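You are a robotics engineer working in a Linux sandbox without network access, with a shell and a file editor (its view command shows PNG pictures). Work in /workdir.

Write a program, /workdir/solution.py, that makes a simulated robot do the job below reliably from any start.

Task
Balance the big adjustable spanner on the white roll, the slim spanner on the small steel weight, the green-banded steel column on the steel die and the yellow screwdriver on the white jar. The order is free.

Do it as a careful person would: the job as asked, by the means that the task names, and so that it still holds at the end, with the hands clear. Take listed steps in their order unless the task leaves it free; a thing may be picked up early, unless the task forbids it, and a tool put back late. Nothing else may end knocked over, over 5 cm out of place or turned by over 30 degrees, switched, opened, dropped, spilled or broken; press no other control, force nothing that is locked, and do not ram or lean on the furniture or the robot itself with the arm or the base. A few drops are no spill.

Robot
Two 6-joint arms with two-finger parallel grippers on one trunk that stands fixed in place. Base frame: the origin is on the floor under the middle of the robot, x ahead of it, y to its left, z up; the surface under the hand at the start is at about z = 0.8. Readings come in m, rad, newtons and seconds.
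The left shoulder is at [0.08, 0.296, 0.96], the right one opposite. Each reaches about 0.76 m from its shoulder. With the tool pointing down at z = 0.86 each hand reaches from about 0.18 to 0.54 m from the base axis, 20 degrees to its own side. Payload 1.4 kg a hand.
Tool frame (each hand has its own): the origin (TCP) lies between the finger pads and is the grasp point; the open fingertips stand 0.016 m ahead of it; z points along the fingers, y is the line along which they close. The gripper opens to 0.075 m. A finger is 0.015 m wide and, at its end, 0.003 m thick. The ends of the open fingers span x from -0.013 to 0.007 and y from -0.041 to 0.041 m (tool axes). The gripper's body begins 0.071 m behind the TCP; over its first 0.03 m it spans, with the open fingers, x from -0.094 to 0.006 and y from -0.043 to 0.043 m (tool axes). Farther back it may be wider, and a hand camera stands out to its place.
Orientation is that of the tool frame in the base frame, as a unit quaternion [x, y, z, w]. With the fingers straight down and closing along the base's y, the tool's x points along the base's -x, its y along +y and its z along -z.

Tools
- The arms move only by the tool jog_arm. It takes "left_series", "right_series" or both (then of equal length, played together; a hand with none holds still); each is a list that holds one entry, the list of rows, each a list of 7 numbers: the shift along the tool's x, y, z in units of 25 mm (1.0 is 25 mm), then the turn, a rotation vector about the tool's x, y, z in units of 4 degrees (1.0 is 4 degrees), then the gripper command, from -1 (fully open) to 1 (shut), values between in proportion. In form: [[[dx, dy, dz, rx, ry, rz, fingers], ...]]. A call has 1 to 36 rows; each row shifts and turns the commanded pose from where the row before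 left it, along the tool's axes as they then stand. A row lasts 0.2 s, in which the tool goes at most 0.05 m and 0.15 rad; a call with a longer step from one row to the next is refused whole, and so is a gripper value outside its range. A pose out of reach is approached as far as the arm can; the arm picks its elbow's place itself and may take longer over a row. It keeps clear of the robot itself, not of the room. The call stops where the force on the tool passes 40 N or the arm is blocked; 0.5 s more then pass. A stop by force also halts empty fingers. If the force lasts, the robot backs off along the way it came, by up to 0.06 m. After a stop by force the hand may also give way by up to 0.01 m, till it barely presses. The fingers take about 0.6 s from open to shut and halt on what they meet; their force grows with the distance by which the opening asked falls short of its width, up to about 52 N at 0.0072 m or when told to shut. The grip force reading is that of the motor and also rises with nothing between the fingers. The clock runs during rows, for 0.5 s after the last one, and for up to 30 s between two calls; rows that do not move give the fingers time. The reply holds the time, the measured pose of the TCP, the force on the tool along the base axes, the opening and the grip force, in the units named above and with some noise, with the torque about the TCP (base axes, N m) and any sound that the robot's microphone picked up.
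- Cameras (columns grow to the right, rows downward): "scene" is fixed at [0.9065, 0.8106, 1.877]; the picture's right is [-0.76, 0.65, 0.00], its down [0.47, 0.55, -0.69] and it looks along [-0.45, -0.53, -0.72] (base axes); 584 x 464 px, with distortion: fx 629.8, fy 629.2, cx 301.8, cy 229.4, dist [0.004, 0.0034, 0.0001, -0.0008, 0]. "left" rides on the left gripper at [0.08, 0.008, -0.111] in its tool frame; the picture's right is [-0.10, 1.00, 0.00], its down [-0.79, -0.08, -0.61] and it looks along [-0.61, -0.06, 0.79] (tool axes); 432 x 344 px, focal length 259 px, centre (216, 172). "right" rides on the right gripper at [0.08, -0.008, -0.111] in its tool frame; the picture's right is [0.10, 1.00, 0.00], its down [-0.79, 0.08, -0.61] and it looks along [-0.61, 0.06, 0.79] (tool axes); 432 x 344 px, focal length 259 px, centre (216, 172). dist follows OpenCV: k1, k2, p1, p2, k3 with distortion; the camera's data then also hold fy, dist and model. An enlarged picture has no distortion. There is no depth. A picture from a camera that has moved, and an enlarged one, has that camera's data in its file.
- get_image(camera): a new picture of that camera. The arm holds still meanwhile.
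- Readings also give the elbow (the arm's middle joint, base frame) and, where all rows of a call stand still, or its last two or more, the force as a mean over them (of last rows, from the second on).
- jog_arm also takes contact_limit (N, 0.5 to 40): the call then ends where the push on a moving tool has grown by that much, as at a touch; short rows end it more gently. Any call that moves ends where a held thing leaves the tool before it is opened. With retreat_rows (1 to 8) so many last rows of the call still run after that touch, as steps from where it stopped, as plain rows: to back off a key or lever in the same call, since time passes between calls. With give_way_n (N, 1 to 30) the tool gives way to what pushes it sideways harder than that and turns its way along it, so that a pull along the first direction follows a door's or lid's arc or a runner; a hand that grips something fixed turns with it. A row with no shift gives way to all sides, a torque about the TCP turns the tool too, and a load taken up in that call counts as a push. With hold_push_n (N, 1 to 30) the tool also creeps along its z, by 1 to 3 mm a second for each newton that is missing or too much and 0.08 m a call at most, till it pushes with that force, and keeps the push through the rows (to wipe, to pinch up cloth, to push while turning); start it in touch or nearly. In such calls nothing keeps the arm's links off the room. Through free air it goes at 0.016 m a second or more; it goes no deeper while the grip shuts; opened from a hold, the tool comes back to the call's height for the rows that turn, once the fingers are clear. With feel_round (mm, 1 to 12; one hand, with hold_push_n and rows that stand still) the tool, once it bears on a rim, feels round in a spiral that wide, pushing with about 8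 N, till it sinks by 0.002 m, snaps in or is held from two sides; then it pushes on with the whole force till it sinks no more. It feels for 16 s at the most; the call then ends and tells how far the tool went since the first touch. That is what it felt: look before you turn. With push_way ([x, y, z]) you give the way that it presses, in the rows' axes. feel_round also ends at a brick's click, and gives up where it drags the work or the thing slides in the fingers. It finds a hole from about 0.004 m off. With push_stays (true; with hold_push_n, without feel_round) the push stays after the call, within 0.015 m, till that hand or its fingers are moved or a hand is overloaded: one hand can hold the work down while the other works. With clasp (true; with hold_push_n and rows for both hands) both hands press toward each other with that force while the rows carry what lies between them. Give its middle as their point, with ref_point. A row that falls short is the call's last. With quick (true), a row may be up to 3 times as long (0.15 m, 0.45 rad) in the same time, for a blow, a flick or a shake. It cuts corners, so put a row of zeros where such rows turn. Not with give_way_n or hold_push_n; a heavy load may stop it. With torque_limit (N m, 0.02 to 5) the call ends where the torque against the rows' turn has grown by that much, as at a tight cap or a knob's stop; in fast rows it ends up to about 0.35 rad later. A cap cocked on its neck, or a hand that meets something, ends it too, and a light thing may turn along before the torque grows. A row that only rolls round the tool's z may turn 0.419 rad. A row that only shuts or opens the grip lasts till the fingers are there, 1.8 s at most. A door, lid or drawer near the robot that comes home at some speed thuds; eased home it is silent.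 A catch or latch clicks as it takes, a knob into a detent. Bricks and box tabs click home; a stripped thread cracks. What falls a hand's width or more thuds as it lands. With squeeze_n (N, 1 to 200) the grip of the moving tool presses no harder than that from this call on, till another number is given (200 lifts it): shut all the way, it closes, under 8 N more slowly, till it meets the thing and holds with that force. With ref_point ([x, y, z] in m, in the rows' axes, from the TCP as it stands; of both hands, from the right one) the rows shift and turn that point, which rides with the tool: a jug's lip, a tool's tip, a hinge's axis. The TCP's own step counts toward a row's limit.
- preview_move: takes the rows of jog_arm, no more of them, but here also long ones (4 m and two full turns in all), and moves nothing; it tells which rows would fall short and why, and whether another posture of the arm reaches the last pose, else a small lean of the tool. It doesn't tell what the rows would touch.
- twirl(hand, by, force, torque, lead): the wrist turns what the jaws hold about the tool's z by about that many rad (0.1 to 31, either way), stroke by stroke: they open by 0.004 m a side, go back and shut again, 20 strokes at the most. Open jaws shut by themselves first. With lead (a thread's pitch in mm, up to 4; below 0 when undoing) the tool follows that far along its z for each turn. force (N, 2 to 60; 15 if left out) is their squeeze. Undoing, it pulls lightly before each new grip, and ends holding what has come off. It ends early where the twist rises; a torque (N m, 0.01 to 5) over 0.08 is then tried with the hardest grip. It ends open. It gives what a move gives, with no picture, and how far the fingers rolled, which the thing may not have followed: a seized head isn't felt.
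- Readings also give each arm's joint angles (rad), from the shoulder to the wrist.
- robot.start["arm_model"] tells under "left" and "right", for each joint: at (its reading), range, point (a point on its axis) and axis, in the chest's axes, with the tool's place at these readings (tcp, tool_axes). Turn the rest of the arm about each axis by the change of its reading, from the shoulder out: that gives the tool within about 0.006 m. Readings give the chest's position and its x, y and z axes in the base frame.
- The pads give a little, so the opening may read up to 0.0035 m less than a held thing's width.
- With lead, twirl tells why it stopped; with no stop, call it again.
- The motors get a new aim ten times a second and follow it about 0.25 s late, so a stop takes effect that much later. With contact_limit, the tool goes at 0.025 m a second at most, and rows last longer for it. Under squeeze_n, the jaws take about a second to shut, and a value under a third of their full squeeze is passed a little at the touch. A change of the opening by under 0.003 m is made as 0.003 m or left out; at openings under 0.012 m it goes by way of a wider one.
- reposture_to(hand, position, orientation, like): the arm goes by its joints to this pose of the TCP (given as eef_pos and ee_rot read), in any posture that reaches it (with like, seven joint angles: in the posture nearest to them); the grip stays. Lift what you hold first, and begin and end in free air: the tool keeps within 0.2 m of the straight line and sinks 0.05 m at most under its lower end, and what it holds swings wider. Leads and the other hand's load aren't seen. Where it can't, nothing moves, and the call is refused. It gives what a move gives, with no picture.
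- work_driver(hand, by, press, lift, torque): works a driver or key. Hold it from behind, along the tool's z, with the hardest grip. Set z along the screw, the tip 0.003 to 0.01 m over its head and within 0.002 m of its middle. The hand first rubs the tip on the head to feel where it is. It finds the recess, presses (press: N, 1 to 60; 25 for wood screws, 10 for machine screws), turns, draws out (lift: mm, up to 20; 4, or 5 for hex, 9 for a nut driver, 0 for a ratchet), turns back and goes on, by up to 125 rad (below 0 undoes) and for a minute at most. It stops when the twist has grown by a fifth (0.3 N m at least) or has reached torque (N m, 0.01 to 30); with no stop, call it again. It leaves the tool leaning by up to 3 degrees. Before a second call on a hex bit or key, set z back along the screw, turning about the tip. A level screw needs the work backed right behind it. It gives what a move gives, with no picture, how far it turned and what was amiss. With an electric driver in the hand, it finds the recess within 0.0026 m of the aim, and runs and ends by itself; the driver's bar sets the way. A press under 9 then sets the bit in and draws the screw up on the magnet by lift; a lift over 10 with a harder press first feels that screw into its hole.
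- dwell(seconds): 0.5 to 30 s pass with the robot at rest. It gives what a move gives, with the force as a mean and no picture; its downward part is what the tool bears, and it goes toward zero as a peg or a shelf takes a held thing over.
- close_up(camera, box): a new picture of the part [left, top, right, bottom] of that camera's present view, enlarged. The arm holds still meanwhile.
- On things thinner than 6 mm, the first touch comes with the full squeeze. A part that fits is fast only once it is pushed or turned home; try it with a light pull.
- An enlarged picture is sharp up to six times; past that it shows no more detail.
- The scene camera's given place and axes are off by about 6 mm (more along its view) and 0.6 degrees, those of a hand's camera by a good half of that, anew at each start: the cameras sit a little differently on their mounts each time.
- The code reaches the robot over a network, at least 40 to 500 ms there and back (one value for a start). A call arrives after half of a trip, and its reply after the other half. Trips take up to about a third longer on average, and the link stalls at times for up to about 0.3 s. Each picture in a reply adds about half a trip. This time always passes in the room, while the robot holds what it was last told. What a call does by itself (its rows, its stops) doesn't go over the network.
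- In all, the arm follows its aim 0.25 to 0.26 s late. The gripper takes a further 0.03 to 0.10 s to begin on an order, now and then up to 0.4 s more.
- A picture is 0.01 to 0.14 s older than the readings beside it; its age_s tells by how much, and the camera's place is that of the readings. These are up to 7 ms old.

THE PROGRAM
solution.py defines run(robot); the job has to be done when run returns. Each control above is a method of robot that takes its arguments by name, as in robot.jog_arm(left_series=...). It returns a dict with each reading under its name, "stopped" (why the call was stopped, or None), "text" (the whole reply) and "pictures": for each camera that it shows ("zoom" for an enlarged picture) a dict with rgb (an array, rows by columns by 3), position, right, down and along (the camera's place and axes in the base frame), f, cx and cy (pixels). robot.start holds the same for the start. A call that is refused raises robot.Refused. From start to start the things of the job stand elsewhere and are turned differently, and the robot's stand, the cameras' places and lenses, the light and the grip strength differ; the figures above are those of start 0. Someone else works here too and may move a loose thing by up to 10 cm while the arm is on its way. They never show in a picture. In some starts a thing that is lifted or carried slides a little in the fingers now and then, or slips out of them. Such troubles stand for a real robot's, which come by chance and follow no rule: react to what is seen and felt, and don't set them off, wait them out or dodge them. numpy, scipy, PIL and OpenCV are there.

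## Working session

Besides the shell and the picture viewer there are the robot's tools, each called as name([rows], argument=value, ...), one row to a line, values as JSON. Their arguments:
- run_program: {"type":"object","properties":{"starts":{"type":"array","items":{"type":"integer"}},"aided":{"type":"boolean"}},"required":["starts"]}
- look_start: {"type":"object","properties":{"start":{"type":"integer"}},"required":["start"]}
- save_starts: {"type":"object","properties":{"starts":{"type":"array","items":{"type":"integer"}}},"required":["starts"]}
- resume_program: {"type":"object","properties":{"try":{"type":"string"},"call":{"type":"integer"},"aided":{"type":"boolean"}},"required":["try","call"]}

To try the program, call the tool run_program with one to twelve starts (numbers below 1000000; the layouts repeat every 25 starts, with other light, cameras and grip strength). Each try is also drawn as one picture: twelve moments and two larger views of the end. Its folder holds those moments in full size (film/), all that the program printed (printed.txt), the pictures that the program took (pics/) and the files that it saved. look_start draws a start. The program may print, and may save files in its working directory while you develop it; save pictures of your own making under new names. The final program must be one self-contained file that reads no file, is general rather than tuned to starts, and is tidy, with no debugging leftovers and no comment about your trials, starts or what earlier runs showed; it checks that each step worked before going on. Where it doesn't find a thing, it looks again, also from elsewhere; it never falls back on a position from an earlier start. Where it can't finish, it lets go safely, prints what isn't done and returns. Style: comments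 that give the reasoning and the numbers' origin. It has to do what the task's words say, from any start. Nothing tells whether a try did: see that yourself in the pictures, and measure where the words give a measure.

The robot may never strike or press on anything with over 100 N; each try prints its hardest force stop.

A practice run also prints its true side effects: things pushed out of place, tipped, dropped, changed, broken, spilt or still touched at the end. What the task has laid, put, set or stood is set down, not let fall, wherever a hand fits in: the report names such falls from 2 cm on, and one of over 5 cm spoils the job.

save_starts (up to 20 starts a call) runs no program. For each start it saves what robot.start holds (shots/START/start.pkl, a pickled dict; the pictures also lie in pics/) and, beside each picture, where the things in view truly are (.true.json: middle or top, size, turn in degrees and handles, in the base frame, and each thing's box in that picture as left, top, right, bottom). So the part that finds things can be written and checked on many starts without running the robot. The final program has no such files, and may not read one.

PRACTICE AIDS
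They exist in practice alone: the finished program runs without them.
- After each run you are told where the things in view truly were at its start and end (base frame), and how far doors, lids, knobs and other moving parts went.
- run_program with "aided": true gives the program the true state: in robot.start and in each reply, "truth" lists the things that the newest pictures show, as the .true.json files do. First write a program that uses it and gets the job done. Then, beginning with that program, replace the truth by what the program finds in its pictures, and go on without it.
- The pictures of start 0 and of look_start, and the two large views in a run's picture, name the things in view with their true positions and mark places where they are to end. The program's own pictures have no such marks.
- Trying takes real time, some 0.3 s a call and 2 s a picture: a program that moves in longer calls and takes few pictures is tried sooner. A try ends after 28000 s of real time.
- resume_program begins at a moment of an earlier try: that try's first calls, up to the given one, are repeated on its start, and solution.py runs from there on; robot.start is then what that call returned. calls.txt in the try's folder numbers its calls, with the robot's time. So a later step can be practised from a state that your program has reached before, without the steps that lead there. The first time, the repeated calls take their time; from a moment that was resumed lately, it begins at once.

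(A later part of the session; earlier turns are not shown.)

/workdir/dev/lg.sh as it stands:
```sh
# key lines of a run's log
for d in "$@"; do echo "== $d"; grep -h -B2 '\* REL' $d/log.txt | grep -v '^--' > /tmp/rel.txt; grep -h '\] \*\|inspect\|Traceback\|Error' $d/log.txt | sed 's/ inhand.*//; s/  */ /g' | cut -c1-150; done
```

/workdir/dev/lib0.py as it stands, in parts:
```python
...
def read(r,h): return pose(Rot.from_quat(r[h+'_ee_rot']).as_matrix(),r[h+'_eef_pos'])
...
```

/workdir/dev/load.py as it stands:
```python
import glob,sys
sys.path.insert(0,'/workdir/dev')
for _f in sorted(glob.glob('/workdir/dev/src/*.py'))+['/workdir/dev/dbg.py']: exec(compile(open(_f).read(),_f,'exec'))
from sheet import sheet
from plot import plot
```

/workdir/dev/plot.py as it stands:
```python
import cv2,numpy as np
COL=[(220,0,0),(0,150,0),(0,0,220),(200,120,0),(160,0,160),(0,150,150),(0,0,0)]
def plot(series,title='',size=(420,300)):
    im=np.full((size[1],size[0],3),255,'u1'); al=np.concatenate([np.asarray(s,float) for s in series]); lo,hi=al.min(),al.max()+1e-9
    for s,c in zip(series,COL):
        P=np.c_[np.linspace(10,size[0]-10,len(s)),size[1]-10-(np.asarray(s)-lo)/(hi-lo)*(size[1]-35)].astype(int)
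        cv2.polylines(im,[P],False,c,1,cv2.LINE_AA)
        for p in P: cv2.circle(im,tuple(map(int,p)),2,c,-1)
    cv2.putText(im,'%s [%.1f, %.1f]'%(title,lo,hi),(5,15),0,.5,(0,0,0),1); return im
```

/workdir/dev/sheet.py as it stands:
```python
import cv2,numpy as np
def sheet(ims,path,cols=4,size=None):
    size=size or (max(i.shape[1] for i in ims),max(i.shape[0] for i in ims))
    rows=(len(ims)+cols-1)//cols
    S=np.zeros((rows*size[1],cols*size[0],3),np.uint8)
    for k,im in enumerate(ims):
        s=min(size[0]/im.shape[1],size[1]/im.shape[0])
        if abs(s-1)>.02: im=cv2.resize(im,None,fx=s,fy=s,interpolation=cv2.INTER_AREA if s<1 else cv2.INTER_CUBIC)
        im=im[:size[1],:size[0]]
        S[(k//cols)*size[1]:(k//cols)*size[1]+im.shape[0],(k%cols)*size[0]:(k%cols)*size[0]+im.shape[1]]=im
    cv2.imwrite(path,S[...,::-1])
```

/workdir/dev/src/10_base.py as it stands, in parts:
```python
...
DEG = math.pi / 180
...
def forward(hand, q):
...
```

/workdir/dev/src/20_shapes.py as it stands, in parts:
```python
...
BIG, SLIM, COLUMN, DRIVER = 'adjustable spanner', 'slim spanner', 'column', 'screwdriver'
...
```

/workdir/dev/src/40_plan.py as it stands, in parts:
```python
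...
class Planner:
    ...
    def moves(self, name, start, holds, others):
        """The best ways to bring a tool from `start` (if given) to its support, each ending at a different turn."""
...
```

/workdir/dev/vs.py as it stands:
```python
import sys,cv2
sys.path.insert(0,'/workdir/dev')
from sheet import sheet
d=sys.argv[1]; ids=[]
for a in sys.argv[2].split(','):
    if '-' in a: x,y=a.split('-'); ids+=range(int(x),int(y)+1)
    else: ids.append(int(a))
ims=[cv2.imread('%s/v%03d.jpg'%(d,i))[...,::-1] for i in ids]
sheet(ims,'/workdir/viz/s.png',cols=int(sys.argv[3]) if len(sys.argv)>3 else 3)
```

```bash
cd /workdir; sh dev/lg.sh runs/018_start100 runs/018_start101 | grep -v "inspect\|confirm scene colu .* \[7"; awk '/MOVE slim/{f++} /MOVE/&&!/slim/{g=f==2} f==2&&!g' runs/018_start101/log.txt | sed 's/  */ /g' | cut -c1-170 | head -30
cat > /tmp/a.py <<'E'
exec(open('/workdir/dev/load.py').read())
np.set_printoptions(precision=2,suppress=True,linewidth=200)
M=pickle.load(open('runs/018_start100/moves.pkl','rb'))
prev=None
for c,h,load,qs,q,who,ja,f,t in M:
    if load==COLUMN:
        print(c,who[:13].ljust(13),'dcmd',(qs[-1]-prev[0])/DEG if prev else '','lag',(q-qs[-1])/DEG,'dz %.1f'%((forward(h,q)-forward(h,prev[1]))[2,3]*1e3) if prev else '')
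    prev=qs[-1],q
E
python3 /tmp/a.py | head -48
```

```text
== runs/018_start100
[22] * MOVE scre left f1 g-50 l20 t0 0.5
[79] * REL rest [ 0.9 0.1 -2. -0.1 0.1] true 0.0,0.5 z900 t1
[90] * MOVE slim left f0 g28 l25 t0 0.9
[158] * REL rest [ 0.9 -1. -0.5 0.5 -0.4] true -1.6,-0.2 z848 t0
[169] * MOVE colu right f0 g18 l40 t0 3.3
[225] * REL rest [ 0.5 1. -1.3 0. -0.1] true -0.5,-0.9 z873 t1
[231] * TROUBLE the die is not seen where it was
[236] * MOVE adju right f0 g4 l25 t0 0.7
[243] * TRUE adjustable spanner [0.415, 0.095, 0.808] 43.0 -> [0.42, 0.039, 0.808] 44.0 tilt 0
[244] * TRUE adjustable spanner [0.42, 0.039, 0.808] 44.0 -> [0.422, 0.006, 0.808] 43.0 tilt 0
[251] * TROUBLE the adjustable spanner is not seen where it was
[258] * confirm scene adju v96 0.04 no [415.9 84.9 807.6] off 79
[261] * MOVE adju right f0 g4 l10 t0 0.1
[325] * REL rest [ 0.7 -0.6 3.2 -0.4 0.6] true -3.0,2.4 z850 t2
== runs/018_start101
[17] * confirm scene colu v11 0.29 no [690. 12.5 807. ] off 244
[18] * confirm scene colu v12 0.26 no [690. 25. 807.] off 256
[20] * MOVE adju right f0 g4 l0 t0 0.1
[52] * STOPPED stopped in row 6 (right hand): the held thing left the tool; the comma tcp z 817
[52] * TROUBLE stopped in row 6 (right hand): the held thing left the tool; the commanded pose is now the
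[59] * MOVE adju right f0 g4 l0 t0 0.1
[125] * REL rest [-0.9 0.3 1.3 1. 0.1] true 1.6,1.1 z848 t1
[136] * MOVE scre left f0 g-50 l0 t20 1.3
[193] * REL rest [ 0.1 0.9 -0.1 0.4 -0.4] true 0.0,-1.5 z901 t1
[204] * MOVE slim left f0 g28 l-5 t0 1.0
[237] * STOPPED stopped in row 5 (left hand): the held thing left the tool; the comman tcp z 840
[237] * TROUBLE stopped in row 5 (left hand): the held thing left the tool; the commanded pose is now the 
[244] * MOVE slim left f0 g28 l-10 t0 0.6
[311] * REL rest [-0.9 -0.9 -2. -0.4 -0.2] true 8.5,-1.1 z860 t12
[322] * MOVE colu right f0 g18 l40 t0 1.8
[352] * STOPPED stopped in row 5 (right hand): the held thing left the tool; the comma tcp z 847
[352] * TROUBLE stopped in row 5 (right hand): the held thing left the tool; the commanded pose is now the
[359] * confirm scene colu v122 0.19 no [ 603.5 -208.9 807. ] off 14
[360] * MOVE colu right f0 g18 l40 t15 5.5
[386] * TRUE column [0.59, -0.211, 0.806] 27.0 -> [0.592, -0.209, 0.81] 28.0 tilt 73
[419] * REL rest [ 0.7 1.3 -1.2 0.5 -0.2] true -1.9,-1.2 z872 t90
[425] * TROUBLE the die is not seen where it was
[244] * MOVE slim left f0 g28 l-10 t0 0.6
[247] v88 grasp [-36.1 -0.1 143.7 0.5 -5.4 0.5] w32.0 sli 0.56
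[250] v90 grasp [-13. 2.1 71.5 -0.5 -0.9 0.2] w32.0 sli 0.51
[256] descend n=5 err [-0.3 0.6 -0.9] lag [ 0.6 -1.6 3.2]
[258] v92 grasp [-2.6 -1.1 28.5 0.2 -0.5 0. ] w32.0 sli 0.53
[263] descend n=5 err [-0.1 -0.1 0.9] lag [ 1.1 -1.5 4.4]
[265] v94 grasp [ 1.2 0.4 9.4 0.3 -0.4 -0.1] w32.0 sli 0.52
[275] touch True n=10 err [ 0.5 -0.4 4.4] lag [ 1.5 -1.9 4.2]
[278] v96 inhand [-0.5 -0.1 -4.6 -0. 0.2 -0.1] w13.9 sli 0.69
[282] v98 rest [ 7.8 20.1 21.5 0.1 -10.5] true -0.4,-21.9 z883 t6 inhand [ 5.6 -1.3 -14.5 -0. -14.5 1.4] w13.9 sli 0.61 wei 0.79
[289] descend n=6 err [-0.2 -0. -0.1] lag [-2.6 -1.5 -4.8]
[292] x rest [ 2.8 1.9 15.5 -0.9 2.4] sli 0.19/0.45 wei 0.78/0.28
[292] v101 rest [ 2. 1.7 14.2 -1.2 2.5] true 5.7,-0.9 z877 t15 inhand [ 6.9 -1.2 -13.2 -0. -10.8 1.1] w13.9 sli 0.61 wei 0.78
[293] descend n=1 err [-0.4 -0.3 0.9] lag [-2.9 -1.1 -7.3]
[296] x rest [ 0.9 -2.4 7.3 -0.7 0.5] sli 0.18/0.43 wei 0.81/0.32
[296] v104 rest [ 0.8 -2.5 7.8 -0.4 0.4] true 6.5,-0.2 z869 t12 inhand [ 6.9 -1.1 -12.6 -0. -10.3 1.1] w13.9 sli 0.62 wei 0.81
[303] descend n=7 err [-1.1 1.1 -1.8] lag [-2.3 0.3 -1.6]
[308] touch n=5 err [ 0. 0.6 -1.2] lag [-3.5 1.3 -0.4]
[311] x rest [-0.9 -0.9 -2.1 -0.5 -0.1] sli 0.18/0.43 wei 0.85/0.20
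[311] v107 rest [-0.9 -0.9 -2. -0.4 -0.2] true 8.5,-1.1 z860 t12 inhand [ 7. -1.1 -12.7 -0. -10.3 1.2] w13.9 sli 0.61 wei 0.85
[311] * REL rest [-0.9 -0.9 -2. -0.4 -0.2] true 8.5,-1.1 z860 t12 inhand [ 7. -1.1 -12.7 -0. -10.3 1.2] lag [-3.5 1.3 -0.4]
[317] v109 rest [-7.7 1.2 -2.3 -3.1 -0.9] true 7.9,-0.6 z848 t2 w35.9 sli 0.42 wei 0.65
[322] inspect adj 0.70B sli 0.56B col 0.49 scr 0.65B rol 0.90 wei 0.78 die 0.59 jar 0.66
200 nudge/rise    dcmd [ 0.   -3.67 -2.62  6.29  0.    0.  ] lag [ 0.17  1.27  0.72 -0.56  0.41  0.26] dz 15.1
201 nudge/rise    dcmd [ 0.   -1.17 -1.24  2.41  0.    0.  ] lag [ 0.15  1.19  0.37 -0.12  0.39  0.24] dz 14.8
202 travel/go     dcmd [ 14.06  13.79 -41.24  35.2   11.81  13.47] lag [-0.37 -1.49  2.87 -1.87 -0.5  -0.26] dz 70.7
205 travel/go     dcmd [  2.54   2.48   0.53 -12.81   1.1    2.68] lag [-0.37 -0.32  0.23  0.25 -0.33 -0.15] dz -1.9
206 nudge/descend dcmd [ 0.26  0.4   0.97 -1.36  0.18  0.13] lag [-0.3  -0.25 -0.68  0.92 -0.47 -0.23] dz -3.8
207 nudge/descend dcmd [-0.02 -0.09  1.47 -1.37 -0.02 -0.02] lag [-0.23 -0.19  0.01  0.71 -0.28 -0.17] dz -10.4
208 nudge/descend dcmd [-0.03  0.44 -0.58  0.14 -0.02 -0.02] lag [-0.27 -0.6   0.64  0.43 -0.43 -0.19] dz -0.3
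212 nudge/descend dcmd [-0.11  0.56 -0.06 -0.2  -0.2  -0.33] lag [-0.09 -0.95  0.48  0.57 -0.09  0.04] dz -0.6
213 nudge/descend dcmd [-0.11 -0.02  1.08 -1.07 -0.07 -0.08] lag [-0.01 -0.86 -0.03  0.62  0.06  0.15] dz -2.3
214 nudge/descend dcmd [-0.07 -0.38  1.48 -1.11 -0.05 -0.05] lag [ 0.03 -0.53  0.44  0.3   0.12  0.21] dz -9.3
218 nudge/touch   dcmd [-0.07  0.12  0.05 -0.17 -0.04 -0.05] lag [ 0.03 -0.51  0.36  0.24  0.04  0.24] dz -0.7
219 nudge/touch   dcmd [-0.04 -0.04  0.35 -0.31 -0.03 -0.03] lag [-0.02 -0.54  0.22  0.31  0.02  0.19] dz -0.1
220 nudge/touch   dcmd [ 0.    0.03  0.22 -0.25  0.    0.  ] lag [ 0.06 -0.48 -0.18  0.65  0.22  0.32] dz 0.0
221 nudge/touch   dcmd [ 0.    0.03  0.22 -0.25  0.    0.  ] lag [-0.01 -0.62  0.01  0.46  0.04  0.17] dz -0.5
222 nudge/touch   dcmd [ 0.01 -0.14  0.53 -0.39  0.01  0.01] lag [-0.   -0.56  0.34  0.06  0.05  0.17] dz -3.2
226 grip/release  dcmd [0. 0. 0. 0. 0. 0.] lag [ 0.01 -0.39 -0.07  0.2   0.08  0.17] dz 0.7
```

```bash
cd /workdir; grep -n "\[24[0-4]\]\|\[23[0-9]\]" runs/018_start101/log.txt | cut -c1-170; python3 dev/vs.py runs/018_start101 83,86,88,93,95,96,97,98,99,101,107,109 4
```

```text
76:[232]     touch True n=8 err [-0.6  0.2  3.8] lag [ 1.5 -0.   3.2]
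77:[235]   v84  inhand [ 0.3  0.4 -4.6 -0.  -1.4 -0.9] w13.8 sli 0.71
78:[237] * STOPPED stopped in row 5 (left hand): the held thing left the tool; the comman tcp z 840
79:[237] * TROUBLE stopped in row 5 (left hand): the held thing left the tool; the commanded pose is now the 
80:[244]   confirm scene slim v86 0.56 OK [386.1 201.6 803.7] off 5
81:[244]   inspect adj 0.00B sli 0.56 col 0.00 scr 0.00B rol 0.00 wei 0.00 die 0.00 jar 0.00
82:[244] * MOVE slim left f0 g28 l-10 t0 0.6
```

View /workdir/viz/s.png

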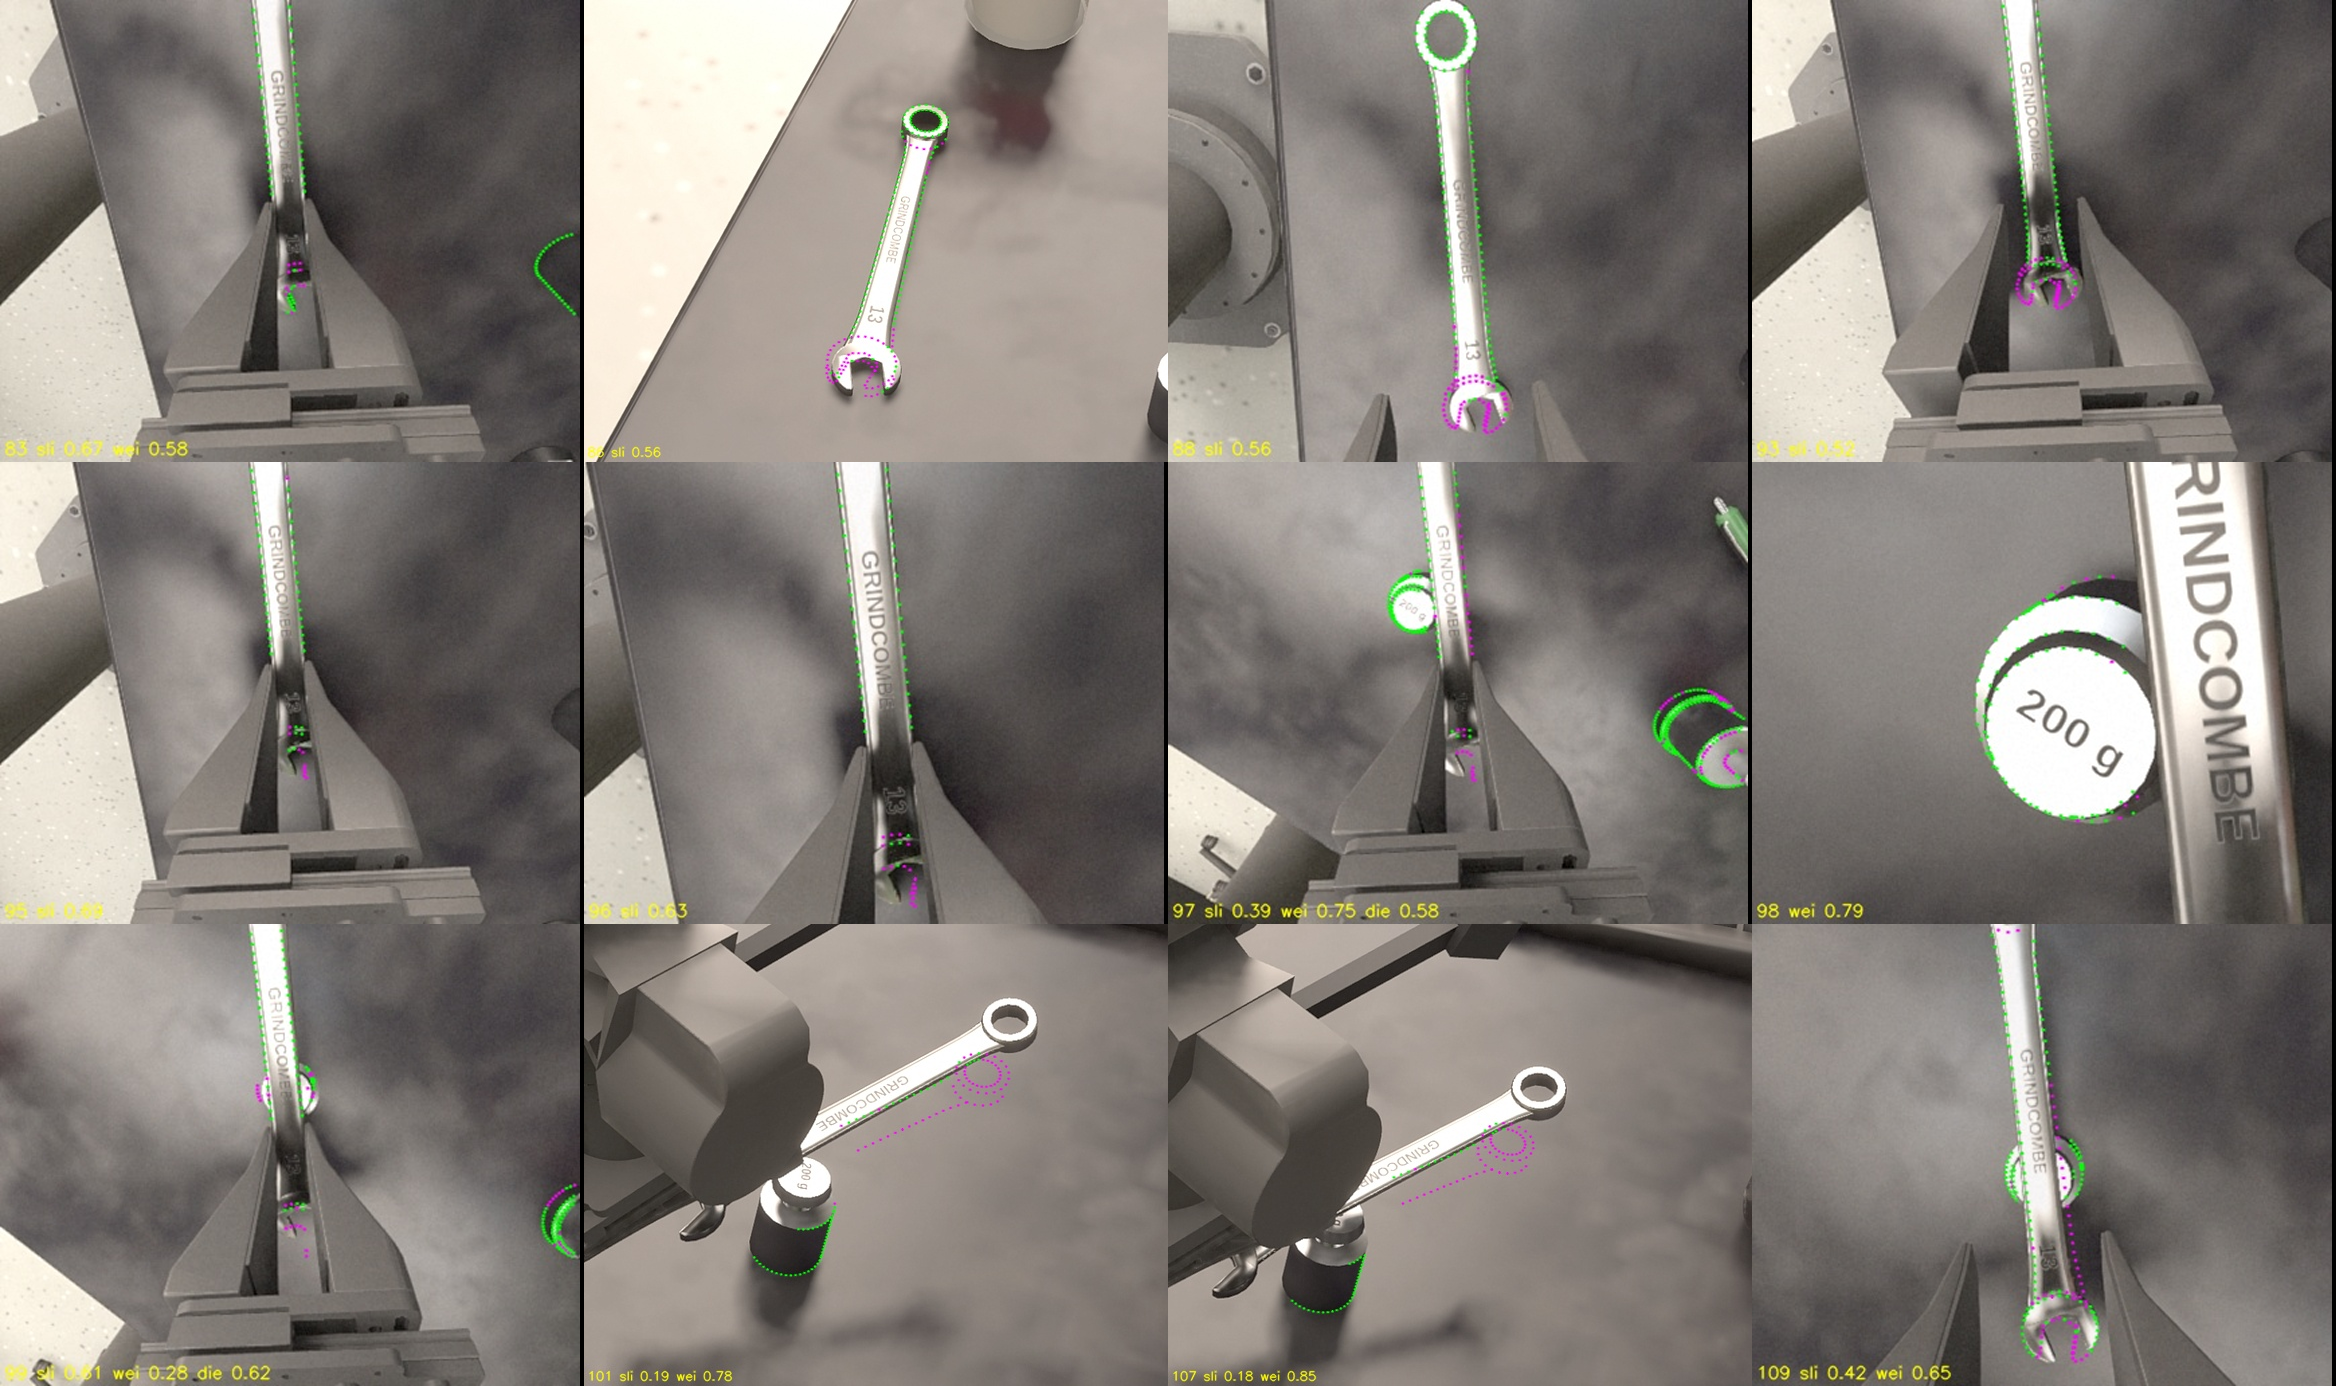

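```bash
cd /workdir; grep -h "\* REL" runs/01[678]*/log.txt | grep -o "inhand [^]]*]" > /tmp/i.txt; for d in runs/01[678]*; do awk -v d=${d##*t} '/MOVE/{n=$4} /   v.*inhand/&&!/rest/{match($0,/inhand [^]]*]/); g=substr($0,RSTART+7,RLENGTH-7)} /   x rest/{x=$0; sub(/.*\] /,"",x)} /REL/&&n=="slim"{match($0,/inhand [^]]*]/); print d,n,g,"->",substr($0,RSTART+7,RLENGTH-7)}' $d/log.txt; done | sed 's/  */ /g'; for d in runs/01[678]*; do awk -v d=${d##*t} '/MOVE/{n=$4} /   x rest/{x=$0; sub(/.*\] /,"",x)} /REL/{printf "%s | ",x}' $d/log.txt; echo; done; sed -n '/MOVE scre/,/MOVE slim/p' runs/017_start108/log.txt | sed 's/  */ /g' | cut -c1-140 | head -12
```

```text
14 slim [-1.1 0.2 0.7 -0.2 -0.3 0.4] -> [ 0.2 0.3 0.3 -0.2 -0.8 0.4]
19 slim [-0.8 0.2 -2.1 -0. 0.5 0.8] -> [ 2.1 -0.2 1. -0.3 -0.5 0.2]
100 slim [ 2.5 -0.2 -1.4 -0.1 -0.1 0.2] -> [-0.5 -0.3 -0.3 0.9 -0. 0.1]
107 slim [-3. -0.6 1.2 -0.1 1. 1.5] -> [-1.2 -0.4 -0.3 0.1 -0.3 1.2]
108 slim [-0.4 0.5 -2.6 -0.1 0.6 -0.2] -> [-3.8 0.3 -1.6 0.5 -2.9 -0. ]
115 slim [ 1.8 -0.5 -2.7 0. 2.2 -0.4] -> [ 1.9 0.1 2.6 0.2 -1.2 0.1]
118 slim [-0.8 0.1 0.5 -0. 0.6 0.6] -> [-0.4 0.1 0.6 0.5 0.4 0.3]
122 slim [ 0.2 -0.1 0.5 0.1 -0.3 0.6] -> [ 1. 0.1 0.4 0.6 1.9 -0.1]
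100 slim [ 1.2 -0.2 -1.1 -0.1 -0.2 0.4] -> [-1.8 -0.3 -0.4 0.7 -0. 0.1]
101 slim [-0.5 -0.1 -4.6 -0. 0.2 -0.1] -> [ 7. -1.1 -12.7 -0. -10.3 1.2]
adj 0.57/0.34 rol 0.61/0.41 | scr 0.36/0.34 jar 0.75/0.56 | sli 0.61/0.54 wei 0.60/0.56 | col 0.51/0.44 die 0.61/0.67 | 
adj 0.44/0.39 rol 0.83/0.31 | scr 0.60/0.60 jar 0.71/0.71 | sli 0.70/0.92 wei 0.70/0.66 | col 0.77/0.33 die 0.60/0.77 | 
scr 0.48/0.62 jar 0.77/0.65 | sli 0.62/0.40 | col 0.64/0.42 die 0.63/0.40 | adj 0.59/0.65 rol 0.69/0.38 | 
adj 0.54/0.70 rol 0.73/0.38 | sli 0.69/0.48 | scr 0.60/0.41 | col 0.71/0.46 die 0.62/0.60 | 
adj 0.54/0.52 | scr 0.52/0.62 jar 0.71/0.71 | sli 0.62/0.67 wei 0.70/0.64 | col 0.48/0.43 die 0.59/0.50 | 
scr 0.52/0.62 jar 0.66/0.83 | sli 0.52/0.59 wei 0.56/0.46 | adj 0.50/0.88 rol 0.69/0.43 | col 0.56/0.93 die 0.55/0.97 | 
adj 0.55/0.55 rol 0.69/0.24 | sli 0.64/0.49 wei 0.69/0.23 | scr 0.49/0.92 jar 0.72/0.76 | col 0.54/0.42 die 0.51/0.40 | 
adj 0.53/0.62 rol 0.71/0.28 | scr 0.46/0.34 jar 0.73/0.58 | col 0.49/0.42 die 0.53/0.40 | sli 0.54/0.42 wei 0.74/0.25 | 
scr 0.48/0.64 jar 0.76/0.64 | sli 0.62/0.39 | col 0.64/0.42 die 0.64/0.38 | adj 0.67/0.44 | 
adj 0.60/0.35 | scr 0.62/0.49 jar 0.71/0.66 | sli 0.18/0.43 wei 0.85/0.20 | col 0.78/0.31 die 0.59/0.50 | 
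[91] * MOVE scre left f0 g-50 l15 t28 2.7
[94] v40 grasp [-101.3 -72.2 163.9 5.7 -2.2 -1.8] w49.0 scr 0.58
[97] v42 grasp [-59.8 -41.1 70.1 -0.6 -0.9 -0.3] w49.0 scr 0.59
[103] descend n=5 err [-0.8 0.2 -0.6] lag [1.2 1.3 8.2]
[105] v44 grasp [-3.6 -2.8 29.4 0.7 -0.4 -0.1] w49.0 scr 0.53
[108] descend n=3 err [-0.7 -0.3 1. ] lag [-1.6 2.3 4.6]
[110] v46 grasp [-0. -2.2 9.4 -0.2 -0.3 -0.3] w49.0 scr 0.53
[120] touch n=10 err [-0.1 -0. -1. ] lag [1. 0.5 6.2]
[121] * TRUE screwdriver [0.601, -0.012, 0.815] -105.0 -> [0.61, -0.015, 0.816] -102.0 tilt 14
[123] v48 inhand [-1.5 1.7 -1.4 -1. 0.4 0. ] w26.5 scr 0.45
[128] v50 rest [-33.8 -24. 28.3 -0.7 0.2] true 32.6,16.9 z919 t19 inhand [-1.1 1.8 0.6 -1. -1.3 0.1] w26.0 scr 0.61 jar 0.86
[133] descend n=4 err [-0.6 1.1 -1.3] lag [-0.9 -0.7 -0. ]
```

```bash
cd /workdir; ls; ls dev dev/src runs | head -120; wc -l dev/src/*.py
```

```text
dev
log.txt
pics
runs
shots
solution.py
start0
viz
dev:
dbg.py
ed.py
exp1.py
exp2.py
exp3.py
exp4.py
exp5.py
hook.py
kin0.py
lg.sh
lib0.py
load.py
mk.sh
mock.py
plot.py
r_d.py
r_d2.py
rect.py
refine.py
refine2.py
refine3.py
reg.pkl
reg2.pkl
sheet.py
sol_017.py
src
t1.py
t10.py
t11.py
t12.py
t13.py
t2.py
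t3.py
t4.py
t5.py
t6.py
t7.py
t8.py
t9.py
tab.py
tab2.py
vis0.py
vs.py

dev/src:
10_base.py
20_shapes.py
30_vision.py
35_world.py
37_seek.py
40_plan.py
50_arm.py
55_eyes.py
60_job.py

runs:
002_start1
004_start3
005_start28
005_start3
006_start11
006_start17
006_start4
006_start6
007_start10
007_start19
007_start3
008_start19
008_start3
009_start3
010_start25
010_start26
010_start27
010_start29
010_start30
010_start32
010_start33
010_start38
010_start39
010_start41
011_start10
012_start10
012_start2
013_start14
013_start2
014_start14
015_start14
015_start2
016_start14
016_start19
017_start100
017_start107
017_start108
017_start115
017_start118
017_start122
018_start100
018_start101
  124 dev/src/10_base.py
  235 dev/src/20_shapes.py
  139 dev/src/30_vision.py
  242 dev/src/35_world.py
   85 dev/src/37_seek.py
  308 dev/src/40_plan.py
  162 dev/src/50_arm.py
  119 dev/src/55_eyes.py
  309 dev/src/60_job.py
 1723 total
```

```bash
cd /workdir; cat dev/src/10_base.py dev/src/20_shapes.py
```

```text
"""Balance four tools on four supports.

The eight things are found by fitting their outlines to the edges in the pictures.  The same fits
tell how far each arm truly is from its readings, so a tool is grasped, and then lowered on to its
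support, by what the hand's own camera sees.  Each tool is looked at again once the hand is clear.
"""
import collections
import contextlib
import functools
import itertools
import math

import cv2
import numpy as np
from scipy.spatial.transform import Rotation

MM = 1e-3
DEG = math.pi / 180
BENCH = 0.8                      # height of the bench top, from the task

# ---------------------------------------------------------------------------------------------
# Geometry.  A pose is a 4 x 4 matrix.

X, Y, Z = np.eye(3)
inv = np.linalg.inv
norm = np.linalg.norm


def rot(vector):
    return cv2.Rodrigues(np.asarray(vector, float))[0]


def rotvec(R):
    return Rotation.from_matrix(R).as_rotvec()


def pose(R, p=(0, 0, 0)):
    T = np.eye(4)
    T[:3, :3], T[:3, 3] = R, p
    return T


def shift(p):
    return pose(np.eye(3), p)


def twist(v):
    return pose(rot(v[3:]), v[:3])


def at(T, points):
    return np.asarray(points) @ T[:3, :3].T + T[:3, 3]


def unit(v):
    return v / np.maximum(norm(v, axis=-1, keepdims=True), 1e-12)


def heading(T):
    return math.atan2(T[1, 0], T[0, 0])


def sigmas(mm, degrees):
    return np.r_[np.broadcast_to(mm, 3) * MM, np.broadcast_to(degrees, 3) * DEG]


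# ---------------------------------------------------------------------------------------------
# The arms' kinematics, in closed form.  Lengths and joint ranges are those of the robot's
# "arm_model"; the third of its seven joints never moves and is left out.

SIDE = {'left': 1, 'right': -1}
SHOULDER = {hand: np.array([0.06, 0.3 * side, 0.96]) for hand, side in SIDE.items()}
UPPER, FORE, BEND = 0.264, math.hypot(0.245, 0.06), math.atan2(0.06, 0.245)
OFFSET, WRIST = 0.02, 0.074
TOOL = np.array([0.044, 0, 0.1663])          # from the wrist to the TCP, in tool axes
DOWN = np.diag([-1., 1, -1])                 # the tool's axes with the fingers straight down
# The elbow is straight at 0.24 rad; below 0.55 the controller no longer follows exactly.
Q_LOW = np.array([-2.58, -1.53, 0.55, -1.536, 0.035, -2.059])
Q_HIGH = np.array([3.0, 2.059, 3.05, 1.536, 3.1, 2.059])


def forward(hand, q):
    side = SIDE[hand]
    swing, pitch, fore = rot(-side * q[0] * Z), q[1] + q[2] + q[3] - math.pi, q[1] + q[2] - BEND
    wrist = [OFFSET + UPPER * math.sin(q[1]) + FORE * math.sin(fore) - WRIST * math.sin(pitch), 0,
             UPPER * math.cos(q[1]) + FORE * math.cos(fore) - WRIST * math.cos(pitch)]
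    R = swing @ rot(pitch * Y) @ rot(side * (q[4] - math.pi / 2) * X) @ rot(side * q[5] * Z) @ DOWN
    return pose(R, SHOULDER[hand] + swing @ wrist + R @ TOOL)


def inverse(hand, T):
    """The joint angles for a pose of the tool, or None if it is out of reach."""
    side = SIDE[hand]
    x, y, z = T[:3, 3] - T[:3, :3] @ TOOL - SHOULDER[hand]
    swing = math.atan2(y, x)
    M = rot(-swing * Z) @ T[:3, :3] @ DOWN
    pitch = math.atan2(M[0, 2], M[2, 2])
    r, z = math.hypot(x, y) - OFFSET + WRIST * math.sin(pitch), z + WRIST * math.cos(pitch)
    cosine = (r * r + z * z - UPPER ** 2 - FORE ** 2) / (2 * UPPER * FORE)
    if abs(cosine) > 1:
        return None
    fold = math.acos(cosine)
    lift = math.atan2(r, z) - math.atan2(FORE * math.sin(fold), UPPER + FORE * cosine)
    return np.array([-side * swing, lift, fold + BEND, pitch + math.pi - lift - fold - BEND,
                     math.acos(np.clip(side * M[1, 2], -1, 1)), side * math.atan2(M[1, 0], M[1, 1])])


def slack(q):
    """How far (rad) a posture is from the nearest limit; 10 mm of spare reach count as 0.1 rad."""
    if q is None:
        return -1.
    most, now = (math.sqrt(UPPER ** 2 + FORE ** 2 + 2 * UPPER * FORE * math.cos(a - BEND)) for a in (Q_LOW[2], q[2]))
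    return min((q - Q_LOW).min(), (Q_HIGH - q).min(), (most - now) / .1)


def elbow(hand, q):
    out = [OFFSET + UPPER * math.sin(q[1]), 0, UPPER * math.cos(q[1])]
    return SHOULDER[hand] + rot(-SIDE[hand] * q[0] * Z) @ out


def read_pose(reply, hand):
    return pose(Rotation.from_quat(reply[hand + '_ee_rot']).as_matrix(), reply[hand + '_eef_pos'])


# ---------------------------------------------------------------------------------------------
# Shapes.  Each part, given in mm, tells which edges it shows to an eye: as points, their
# directions, and weights for how surely an edge is to be seen there.

def dotted(corners, step):
    """Points every `step` along a line through the corners, with the line's direction at each."""
    points, directions = [], []
    for a, b in zip(corners, corners[1:]):
        n = max(1, round(norm(b - a) / step))
        points.append(a + np.outer((np.arange(n) + .5) / n, b - a))
        directions.append(np.tile(unit(b - a), (n, 1)))
    return np.vstack(points), np.vstack(directions)


def circle(x, r, n, way=1):
    return [(x + r * math.sin(a), -r * math.cos(a)) for a in way * np.arange(n) * 2 * math.pi / n]


class Turned:
    """A body of revolution with the profile (r, z); `rims` weighs the rims that show as creases."""

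    def __init__(self, profile, rims, step):
        self.profile, self.rims, self.step = np.array(profile, float), rims, step

    def edges(self, eye):
        far, bearing = math.hypot(eye[0], eye[1]), math.atan2(eye[1], eye[0])
        slopes = np.vstack([[1, 0], np.diff(self.profile, axis=0), [-1, 0]])
        P, D, W = [], [], []
        for i, (r, z) in enumerate(self.profile):
            n = max(16, int(2 * math.pi * r / self.step))
            a = (np.arange(n) + .5) * 2 * math.pi / n
            below, above = (dz * (far * np.cos(a) - r) > dr * (eye[2] - z) for dr, dz in slopes[i:i + 2])
            cos, sin = np.cos(a + bearing), np.sin(a + bearing)
            P.append(np.c_[r * cos, r * sin, np.full(n, z)])
            D.append(np.c_[-sin, cos, np.zeros(n)])
            # A foot's outline merges with its shadow.
            W.append(np.where(below != above, 1 if z else .6, below * self.rims.get(i, 0)))
        for (r, z), (dr, dz) in zip(self.profile, slopes[1:]):
            cos = (r + dr / max(dz, 1e-6) * (eye[2] - z)) / far
            if abs(cos) < 1 and dz > 1.4:
                for a in bearing + math.acos(cos), bearing - math.acos(cos):
                    out = np.array([math.cos(a), math.sin(a), 0])
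                    points, directions = dotted([r * out + z * Z, (r + dr) * out + (z + dz) * Z], self.step)
                    P.append(points)
                    D.append(directions)
                    W.append(np.ones(len(points)))
        return np.vstack(P), np.vstack(D), np.concatenate(W)

    def inside(self, points):
        x, y, z = np.moveaxis(points, -1, 0)
        radii = [np.interp(z + d, self.profile[:, 1], self.profile[:, 0], 0, 0) for d in (-.1, .1)]
        return np.hypot(x, y) < np.minimum(*radii) - .15

    def hulls(self):
        rings = [np.c_[circle(0, r, 16), np.full(16, z)] for r, z in self.profile]
        return [np.vstack(pair) for pair in zip(rings, rings[1:])]


class Plate:
    """An outline (material on its left), `half` thick to each side, its edges rounded by `bevel`."""

    def __init__(self, outline, half, step=2.5, bevel=0., hole=False):
        self.corners = np.c_[outline, np.zeros(len(outline))]
        self.half, self.bevel, self.hole = half, bevel, hole
        self.P, self.D = dotted(np.vstack([self.corners, self.corners[:1]]), step)

    def edges(self, eye):
        out = np.cross(self.D, Z)
        if self.bevel:
            graze = unit(np.cross(self.D, eye - self.P))
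            graze *= np.sign((graze * out).sum(1))[:, None]
            P = self.P + self.bevel * (graze - out) + (self.half - self.bevel) * np.sign(graze[:, 2:]) * Z
            return P, self.D, np.ones(len(P))
        facing = ((eye - self.P) * out).sum(1) > 0
        near = np.sign(eye[2]) * self.half * Z
        return (np.vstack([self.P + near, self.P - near]), np.vstack([self.D, self.D]),
                np.r_[facing | (abs(eye[2]) > self.half), facing * (0 if self.hole else .4)])

    def inside(self, points):
        return np.zeros(points.shape[:-1], bool)

    def hulls(self):
        return [] if self.hole else [np.vstack([self.corners + self.half * Z, self.corners - self.half * Z])]


class Bar(Plate):
    """The stretch of a spanner between its ends: two rounded flanks, given as (x, half width)."""

    def __init__(self, widths, half, bevel):
        flanks = [[(x, w) for x, w in widths[::-1]], [(x, -w) for x, w in widths]]
        super().__init__(sum(flanks, []), half, bevel=bevel)
        dots = [dotted(np.c_[flank, np.zeros(len(flank))], 3.5) for flank in flanks]
        self.P, self.D = map(np.vstack, zip(*dots))


class Nut(Plate):
    """A hexagonal prism."""

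    def __init__(self, radius, half):
        super().__init__(circle(0, radius, 6), half)
        self.radius = radius

    def edges(self, eye):
        parts = [super().edges(eye)]
        flats = np.cross(np.roll(self.corners, -1, 0) - self.corners, Z)
        facing = ((eye - self.corners) * flats).sum(1) > 0
        for corner, a, b in zip(self.corners, facing, np.roll(facing, 1)):
            P, D = dotted([corner - self.half * Z, corner + self.half * Z], 2.5)
            parts.append((P, D, np.full(len(P), .5 * (a or b))))
        return map(np.concatenate, zip(*parts))

    def inside(self, points):
        return (norm(points[..., :2], axis=-1) < .85 * self.radius) & (abs(points[..., 2]) < self.half - .1)


class Moved:
    """A part whose own axes are carried into the thing's by the matrix T."""

    def __init__(self, part, T):
        self.part, self.T = part, T

    def edges(self, eye):
        P, D, W = self.part.edges(at(inv(self.T), eye))
        return at(self.T, P), unit(D @ self.T[:3, :3].T), W

    def inside(self, points):
        return self.part.inside(at(inv(self.T), points))

    def hulls(self):
        return [at(self.T, hull) for hull in self.part.hulls()]


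def laid(part, origin=(0, 0, 0), dip=0., flat=1.):
    """A part laid down with its own z along the thing's x, dipping by some degrees and flattened."""
    return Moved(part, pose(rot(dip * DEG * Y) @ np.c_[-flat * Z, Y, X], origin))


class Shape:
    """A thing's parts.  `rest` is its origin's height over the bench, `paint` a colour and its spots."""

    def __init__(self, parts, rest=0., paint=None):
        self.parts, self.rest, self.paint = parts, rest * MM, paint
        self.hulls = [hull * MM for part in parts for hull in part.hulls()]
        self.points = np.vstack(self.hulls)
        self.top, self.radius = self.points[:, 2].max(), self.points[:, 1].max()

    def edges(self, eye):
        eye = eye / MM
        P, D, W = map(np.concatenate, zip(*(part.edges(eye) for part in self.parts)))
        P, D, W = P[W > 0], D[W > 0], W[W > 0]
        rays = P[:, None] + unit(eye - P)[:, None] * np.geomspace(.4, 70, 26)[:, None]
        free = ~np.any([part.inside(rays).any(1) for part in self.parts], 0)
        return P[free] * MM, D[free], W[free]


# The sizes were measured in enlarged pictures of the things, taken from several sides.  A tool's x
# runs along it, toward its jaws or blade; a support's origin is the middle of its foot.
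BIG, SLIM, COLUMN, DRIVER = 'adjustable spanner', 'slim spanner', 'column', 'screwdriver'
ROLL, WEIGHT, DIE, JAR = 'roll', 'weight', 'die', 'jar'
SUPPORT = {BIG: ROLL, SLIM: WEIGHT, COLUMN: DIE, DRIVER: JAR}
GREEN, YELLOW, RED, WHITE = range(8, 12)     # numbered on from the eight directions of an edge
SHAPES = {
    BIG: Shape([
        Plate([(42, -11.4), (46.4, -18.7), (57.8, -23.8), (60.2, -22.8), (62.4, -16.6), (66.6, -18.1),
               (64.9, -24.8), (66.3, -28), (73.1, -29.5), (78.8, -28.4), (87.9, -23.4), (96.6, -17),
               (96.9, -14.2), (71.1, -4.6), (75, 6.1), (101, -3.4), (101.7, 1.9), (99.1, 7.5), (93.3, 15.5),
               (87.5, 19.7), (76, 23.1), (66.1, 25.1), (54.5, 23.5), (43.1, 21.5), (40, 18.7), (36.6, 9.6),
               (34.8, 2.8)], 6.9, 3),
        Plate([(55.6, 11.9), (69.8, 6.7), (63.1, -11.4), (48.9, -6.2)], 6.9, hole=True),
        Bar([(-102.5, 2.6), (-99.3, 8.2), (-92, 10.6), (-39, 9.7), (4, 9.7), (19, 10.6), (34, 12.5)], 3.7, 3),
        Plate(circle(-91.5, 5.5, 10, -1), 3.7, hole=True)], rest=7.5),
    SLIM: Shape([
        Plate([(60.1, -4.5), (63.2, -9.1), (68.1, -12.5), (73.7, -13.5), (79.4, -12.4), (84.4, -9),
               (87.4, -4.6), (86.9, -2), (73.3, -5.6), (68, 0), (69.7, 7.4), (83.1, 10.7), (83.4, 12.6),
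               (80.3, 15), (74.4, 16.4), (68.7, 15.6), (63.4, 12.3), (60, 7.1), (58.7, 1.2)], 2.65),
        Bar([(-66.5, 7), (-56, 5.9), (-33, 6.15), (10, 6.9), (45, 7.7), (61, 9.6)], 1.8, 1.7),
        Plate(circle(-76.4, 10.6, 20), 4),
        Plate(circle(-76.4, 7.3, 12, -1), 4, hole=True)], rest=3.7),
    COLUMN: Shape([
        laid(Turned([(4.1, -59.5), (4.1, -30.01), (4.8, -30), (4.8, 30), (4.1, 30.01), (4.1, 59.5)],
                    {2: 1.5, 3: 1.5}, 3)),
        laid(Nut(7.4, 9), -68.5 * X), laid(Nut(7.4, 9), 68.5 * X)],
        rest=7, paint=(GREEN, [(x, y, 0) for x in (-26, -18, 18, 26) for y in (-2, 2)])),
    DRIVER: Shape([
        laid(Turned([(5.2, -107.6), (11.5, -106), (16.3, -100.5), (16.3, -80), (16.2, -60), (15.5, -45), (13, -32),
                     (12.5, -22), (13.9, -13), (11.9, -6.2), (9.8, -4.8), (2.9, -4.7), (2.9, 90), (3.5, 104)],
                    {11: .5}, 3.5), -3.5 * Z, dip=3.5, flat=.94)],
        rest=15.5, paint=(YELLOW, [(x, y, 0) for x in (-99, -16, -9) for y in (-7, 7)])),
    ROLL: Shape([
        Turned([(33.9, 0), (33.9, 40), (13, 40.01), (11, 40.02)], {0: 1, 1: 1, 2: 1, 3: .6}, 4)],
        paint=(WHITE, [(x, y, 40) for x, y in circle(0, 24, 8)])),
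    WEIGHT: Shape([
        Turned([(15, 0), (15, 30.7), (6.7, 32.4), (6.7, 37.2), (11.9, 40.6), (10.5, 46)],
               {0: .6, 1: 1, 4: 1, 5: 1}, 2)]),
    DIE: Shape([
        Turned([(24, 0), (24, 9.6), (22.4, 10.9), (21, 11), (21, 46), (20, 47.8), (6.5, 47.9),
                (6.5, 64.4), (5.3, 66)], {0: .5, 1: 1, 2: .5, 3: .5, 4: 1, 5: .5, 6: .5, 7: 1, 8: 1}, 2.5)]),
    JAR: Shape([
        Turned([(30, 0), (30, 70.7), (31, 71), (31, 83.5), (29.6, 85)], {0: .7, 2: 1, 3: 1, 4: .5}, 4)],
        paint=(RED, [(x, y, 85) for x, y in circle(0, 24, 8)])),
}

# After a fall a spanner may lie on its other face, and the column a quarter turn further round.
TURNED_OVER = {name: Shape([Moved(part, pose(rot(degrees * DEG * X))) for part in SHAPES[name].parts],
                           rest, SHAPES[name].paint)
               for name, degrees, rest in ((BIG, 180, 7.5), (SLIM, 180, 3.7), (COLUMN, 90, 6))}

# One finger in tool axes (mm), y counted outward from its pad: the outline that the hand's camera
# sees, from the far edge of the pad round the tip and back along the outer side.  The tip is where
# the task puts it; the rest was triangulated from pictures at several openings.
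FINGER = np.array([(-41, 1.5, -26.4), (-8, 0, 11.5), (4.8, 0, 15.6), (6.4, 2.6, 14.6), (6.4, 7.6, -13),
                   (6.2, 22.6, -48)])


def finger_edges(opening):
    P, D = dotted(FINGER, 2)
    P = P * MM + opening / 2 * Y
    return np.vstack([P, P * [1, -1, 1]]), np.vstack([D, D * [1, -1, 1]]), np.ones(2 * len(P))


def box(*spans):
    return np.array(list(itertools.product(*spans))) * MM


WRIST_HULL, STALK_HULL = box((-94, 8), (-45, 45), (-95, -250)), box((8, 100), (-25, 25), (-98, -130))


def gripper_hulls(opening):
    """Convex pieces that cover the fingers and the rail on which they run, in tool axes."""
    slices = [[(x, y, z) for x in (far, 7) for y in (0, thick)]
              for far, thick, z in ((-4, 3, 16), (-29, 8, -12), (-60, 23, -50), (-60, 25, -66))]
    pieces = [np.array(a + b) * MM + opening / 2 * Y for a, b in zip(slices, slices[1:])]
    return pieces + [piece * [1, -1, 1] for piece in pieces] + [box((-90, 8), (-65, 65), (-63, -95))]
```

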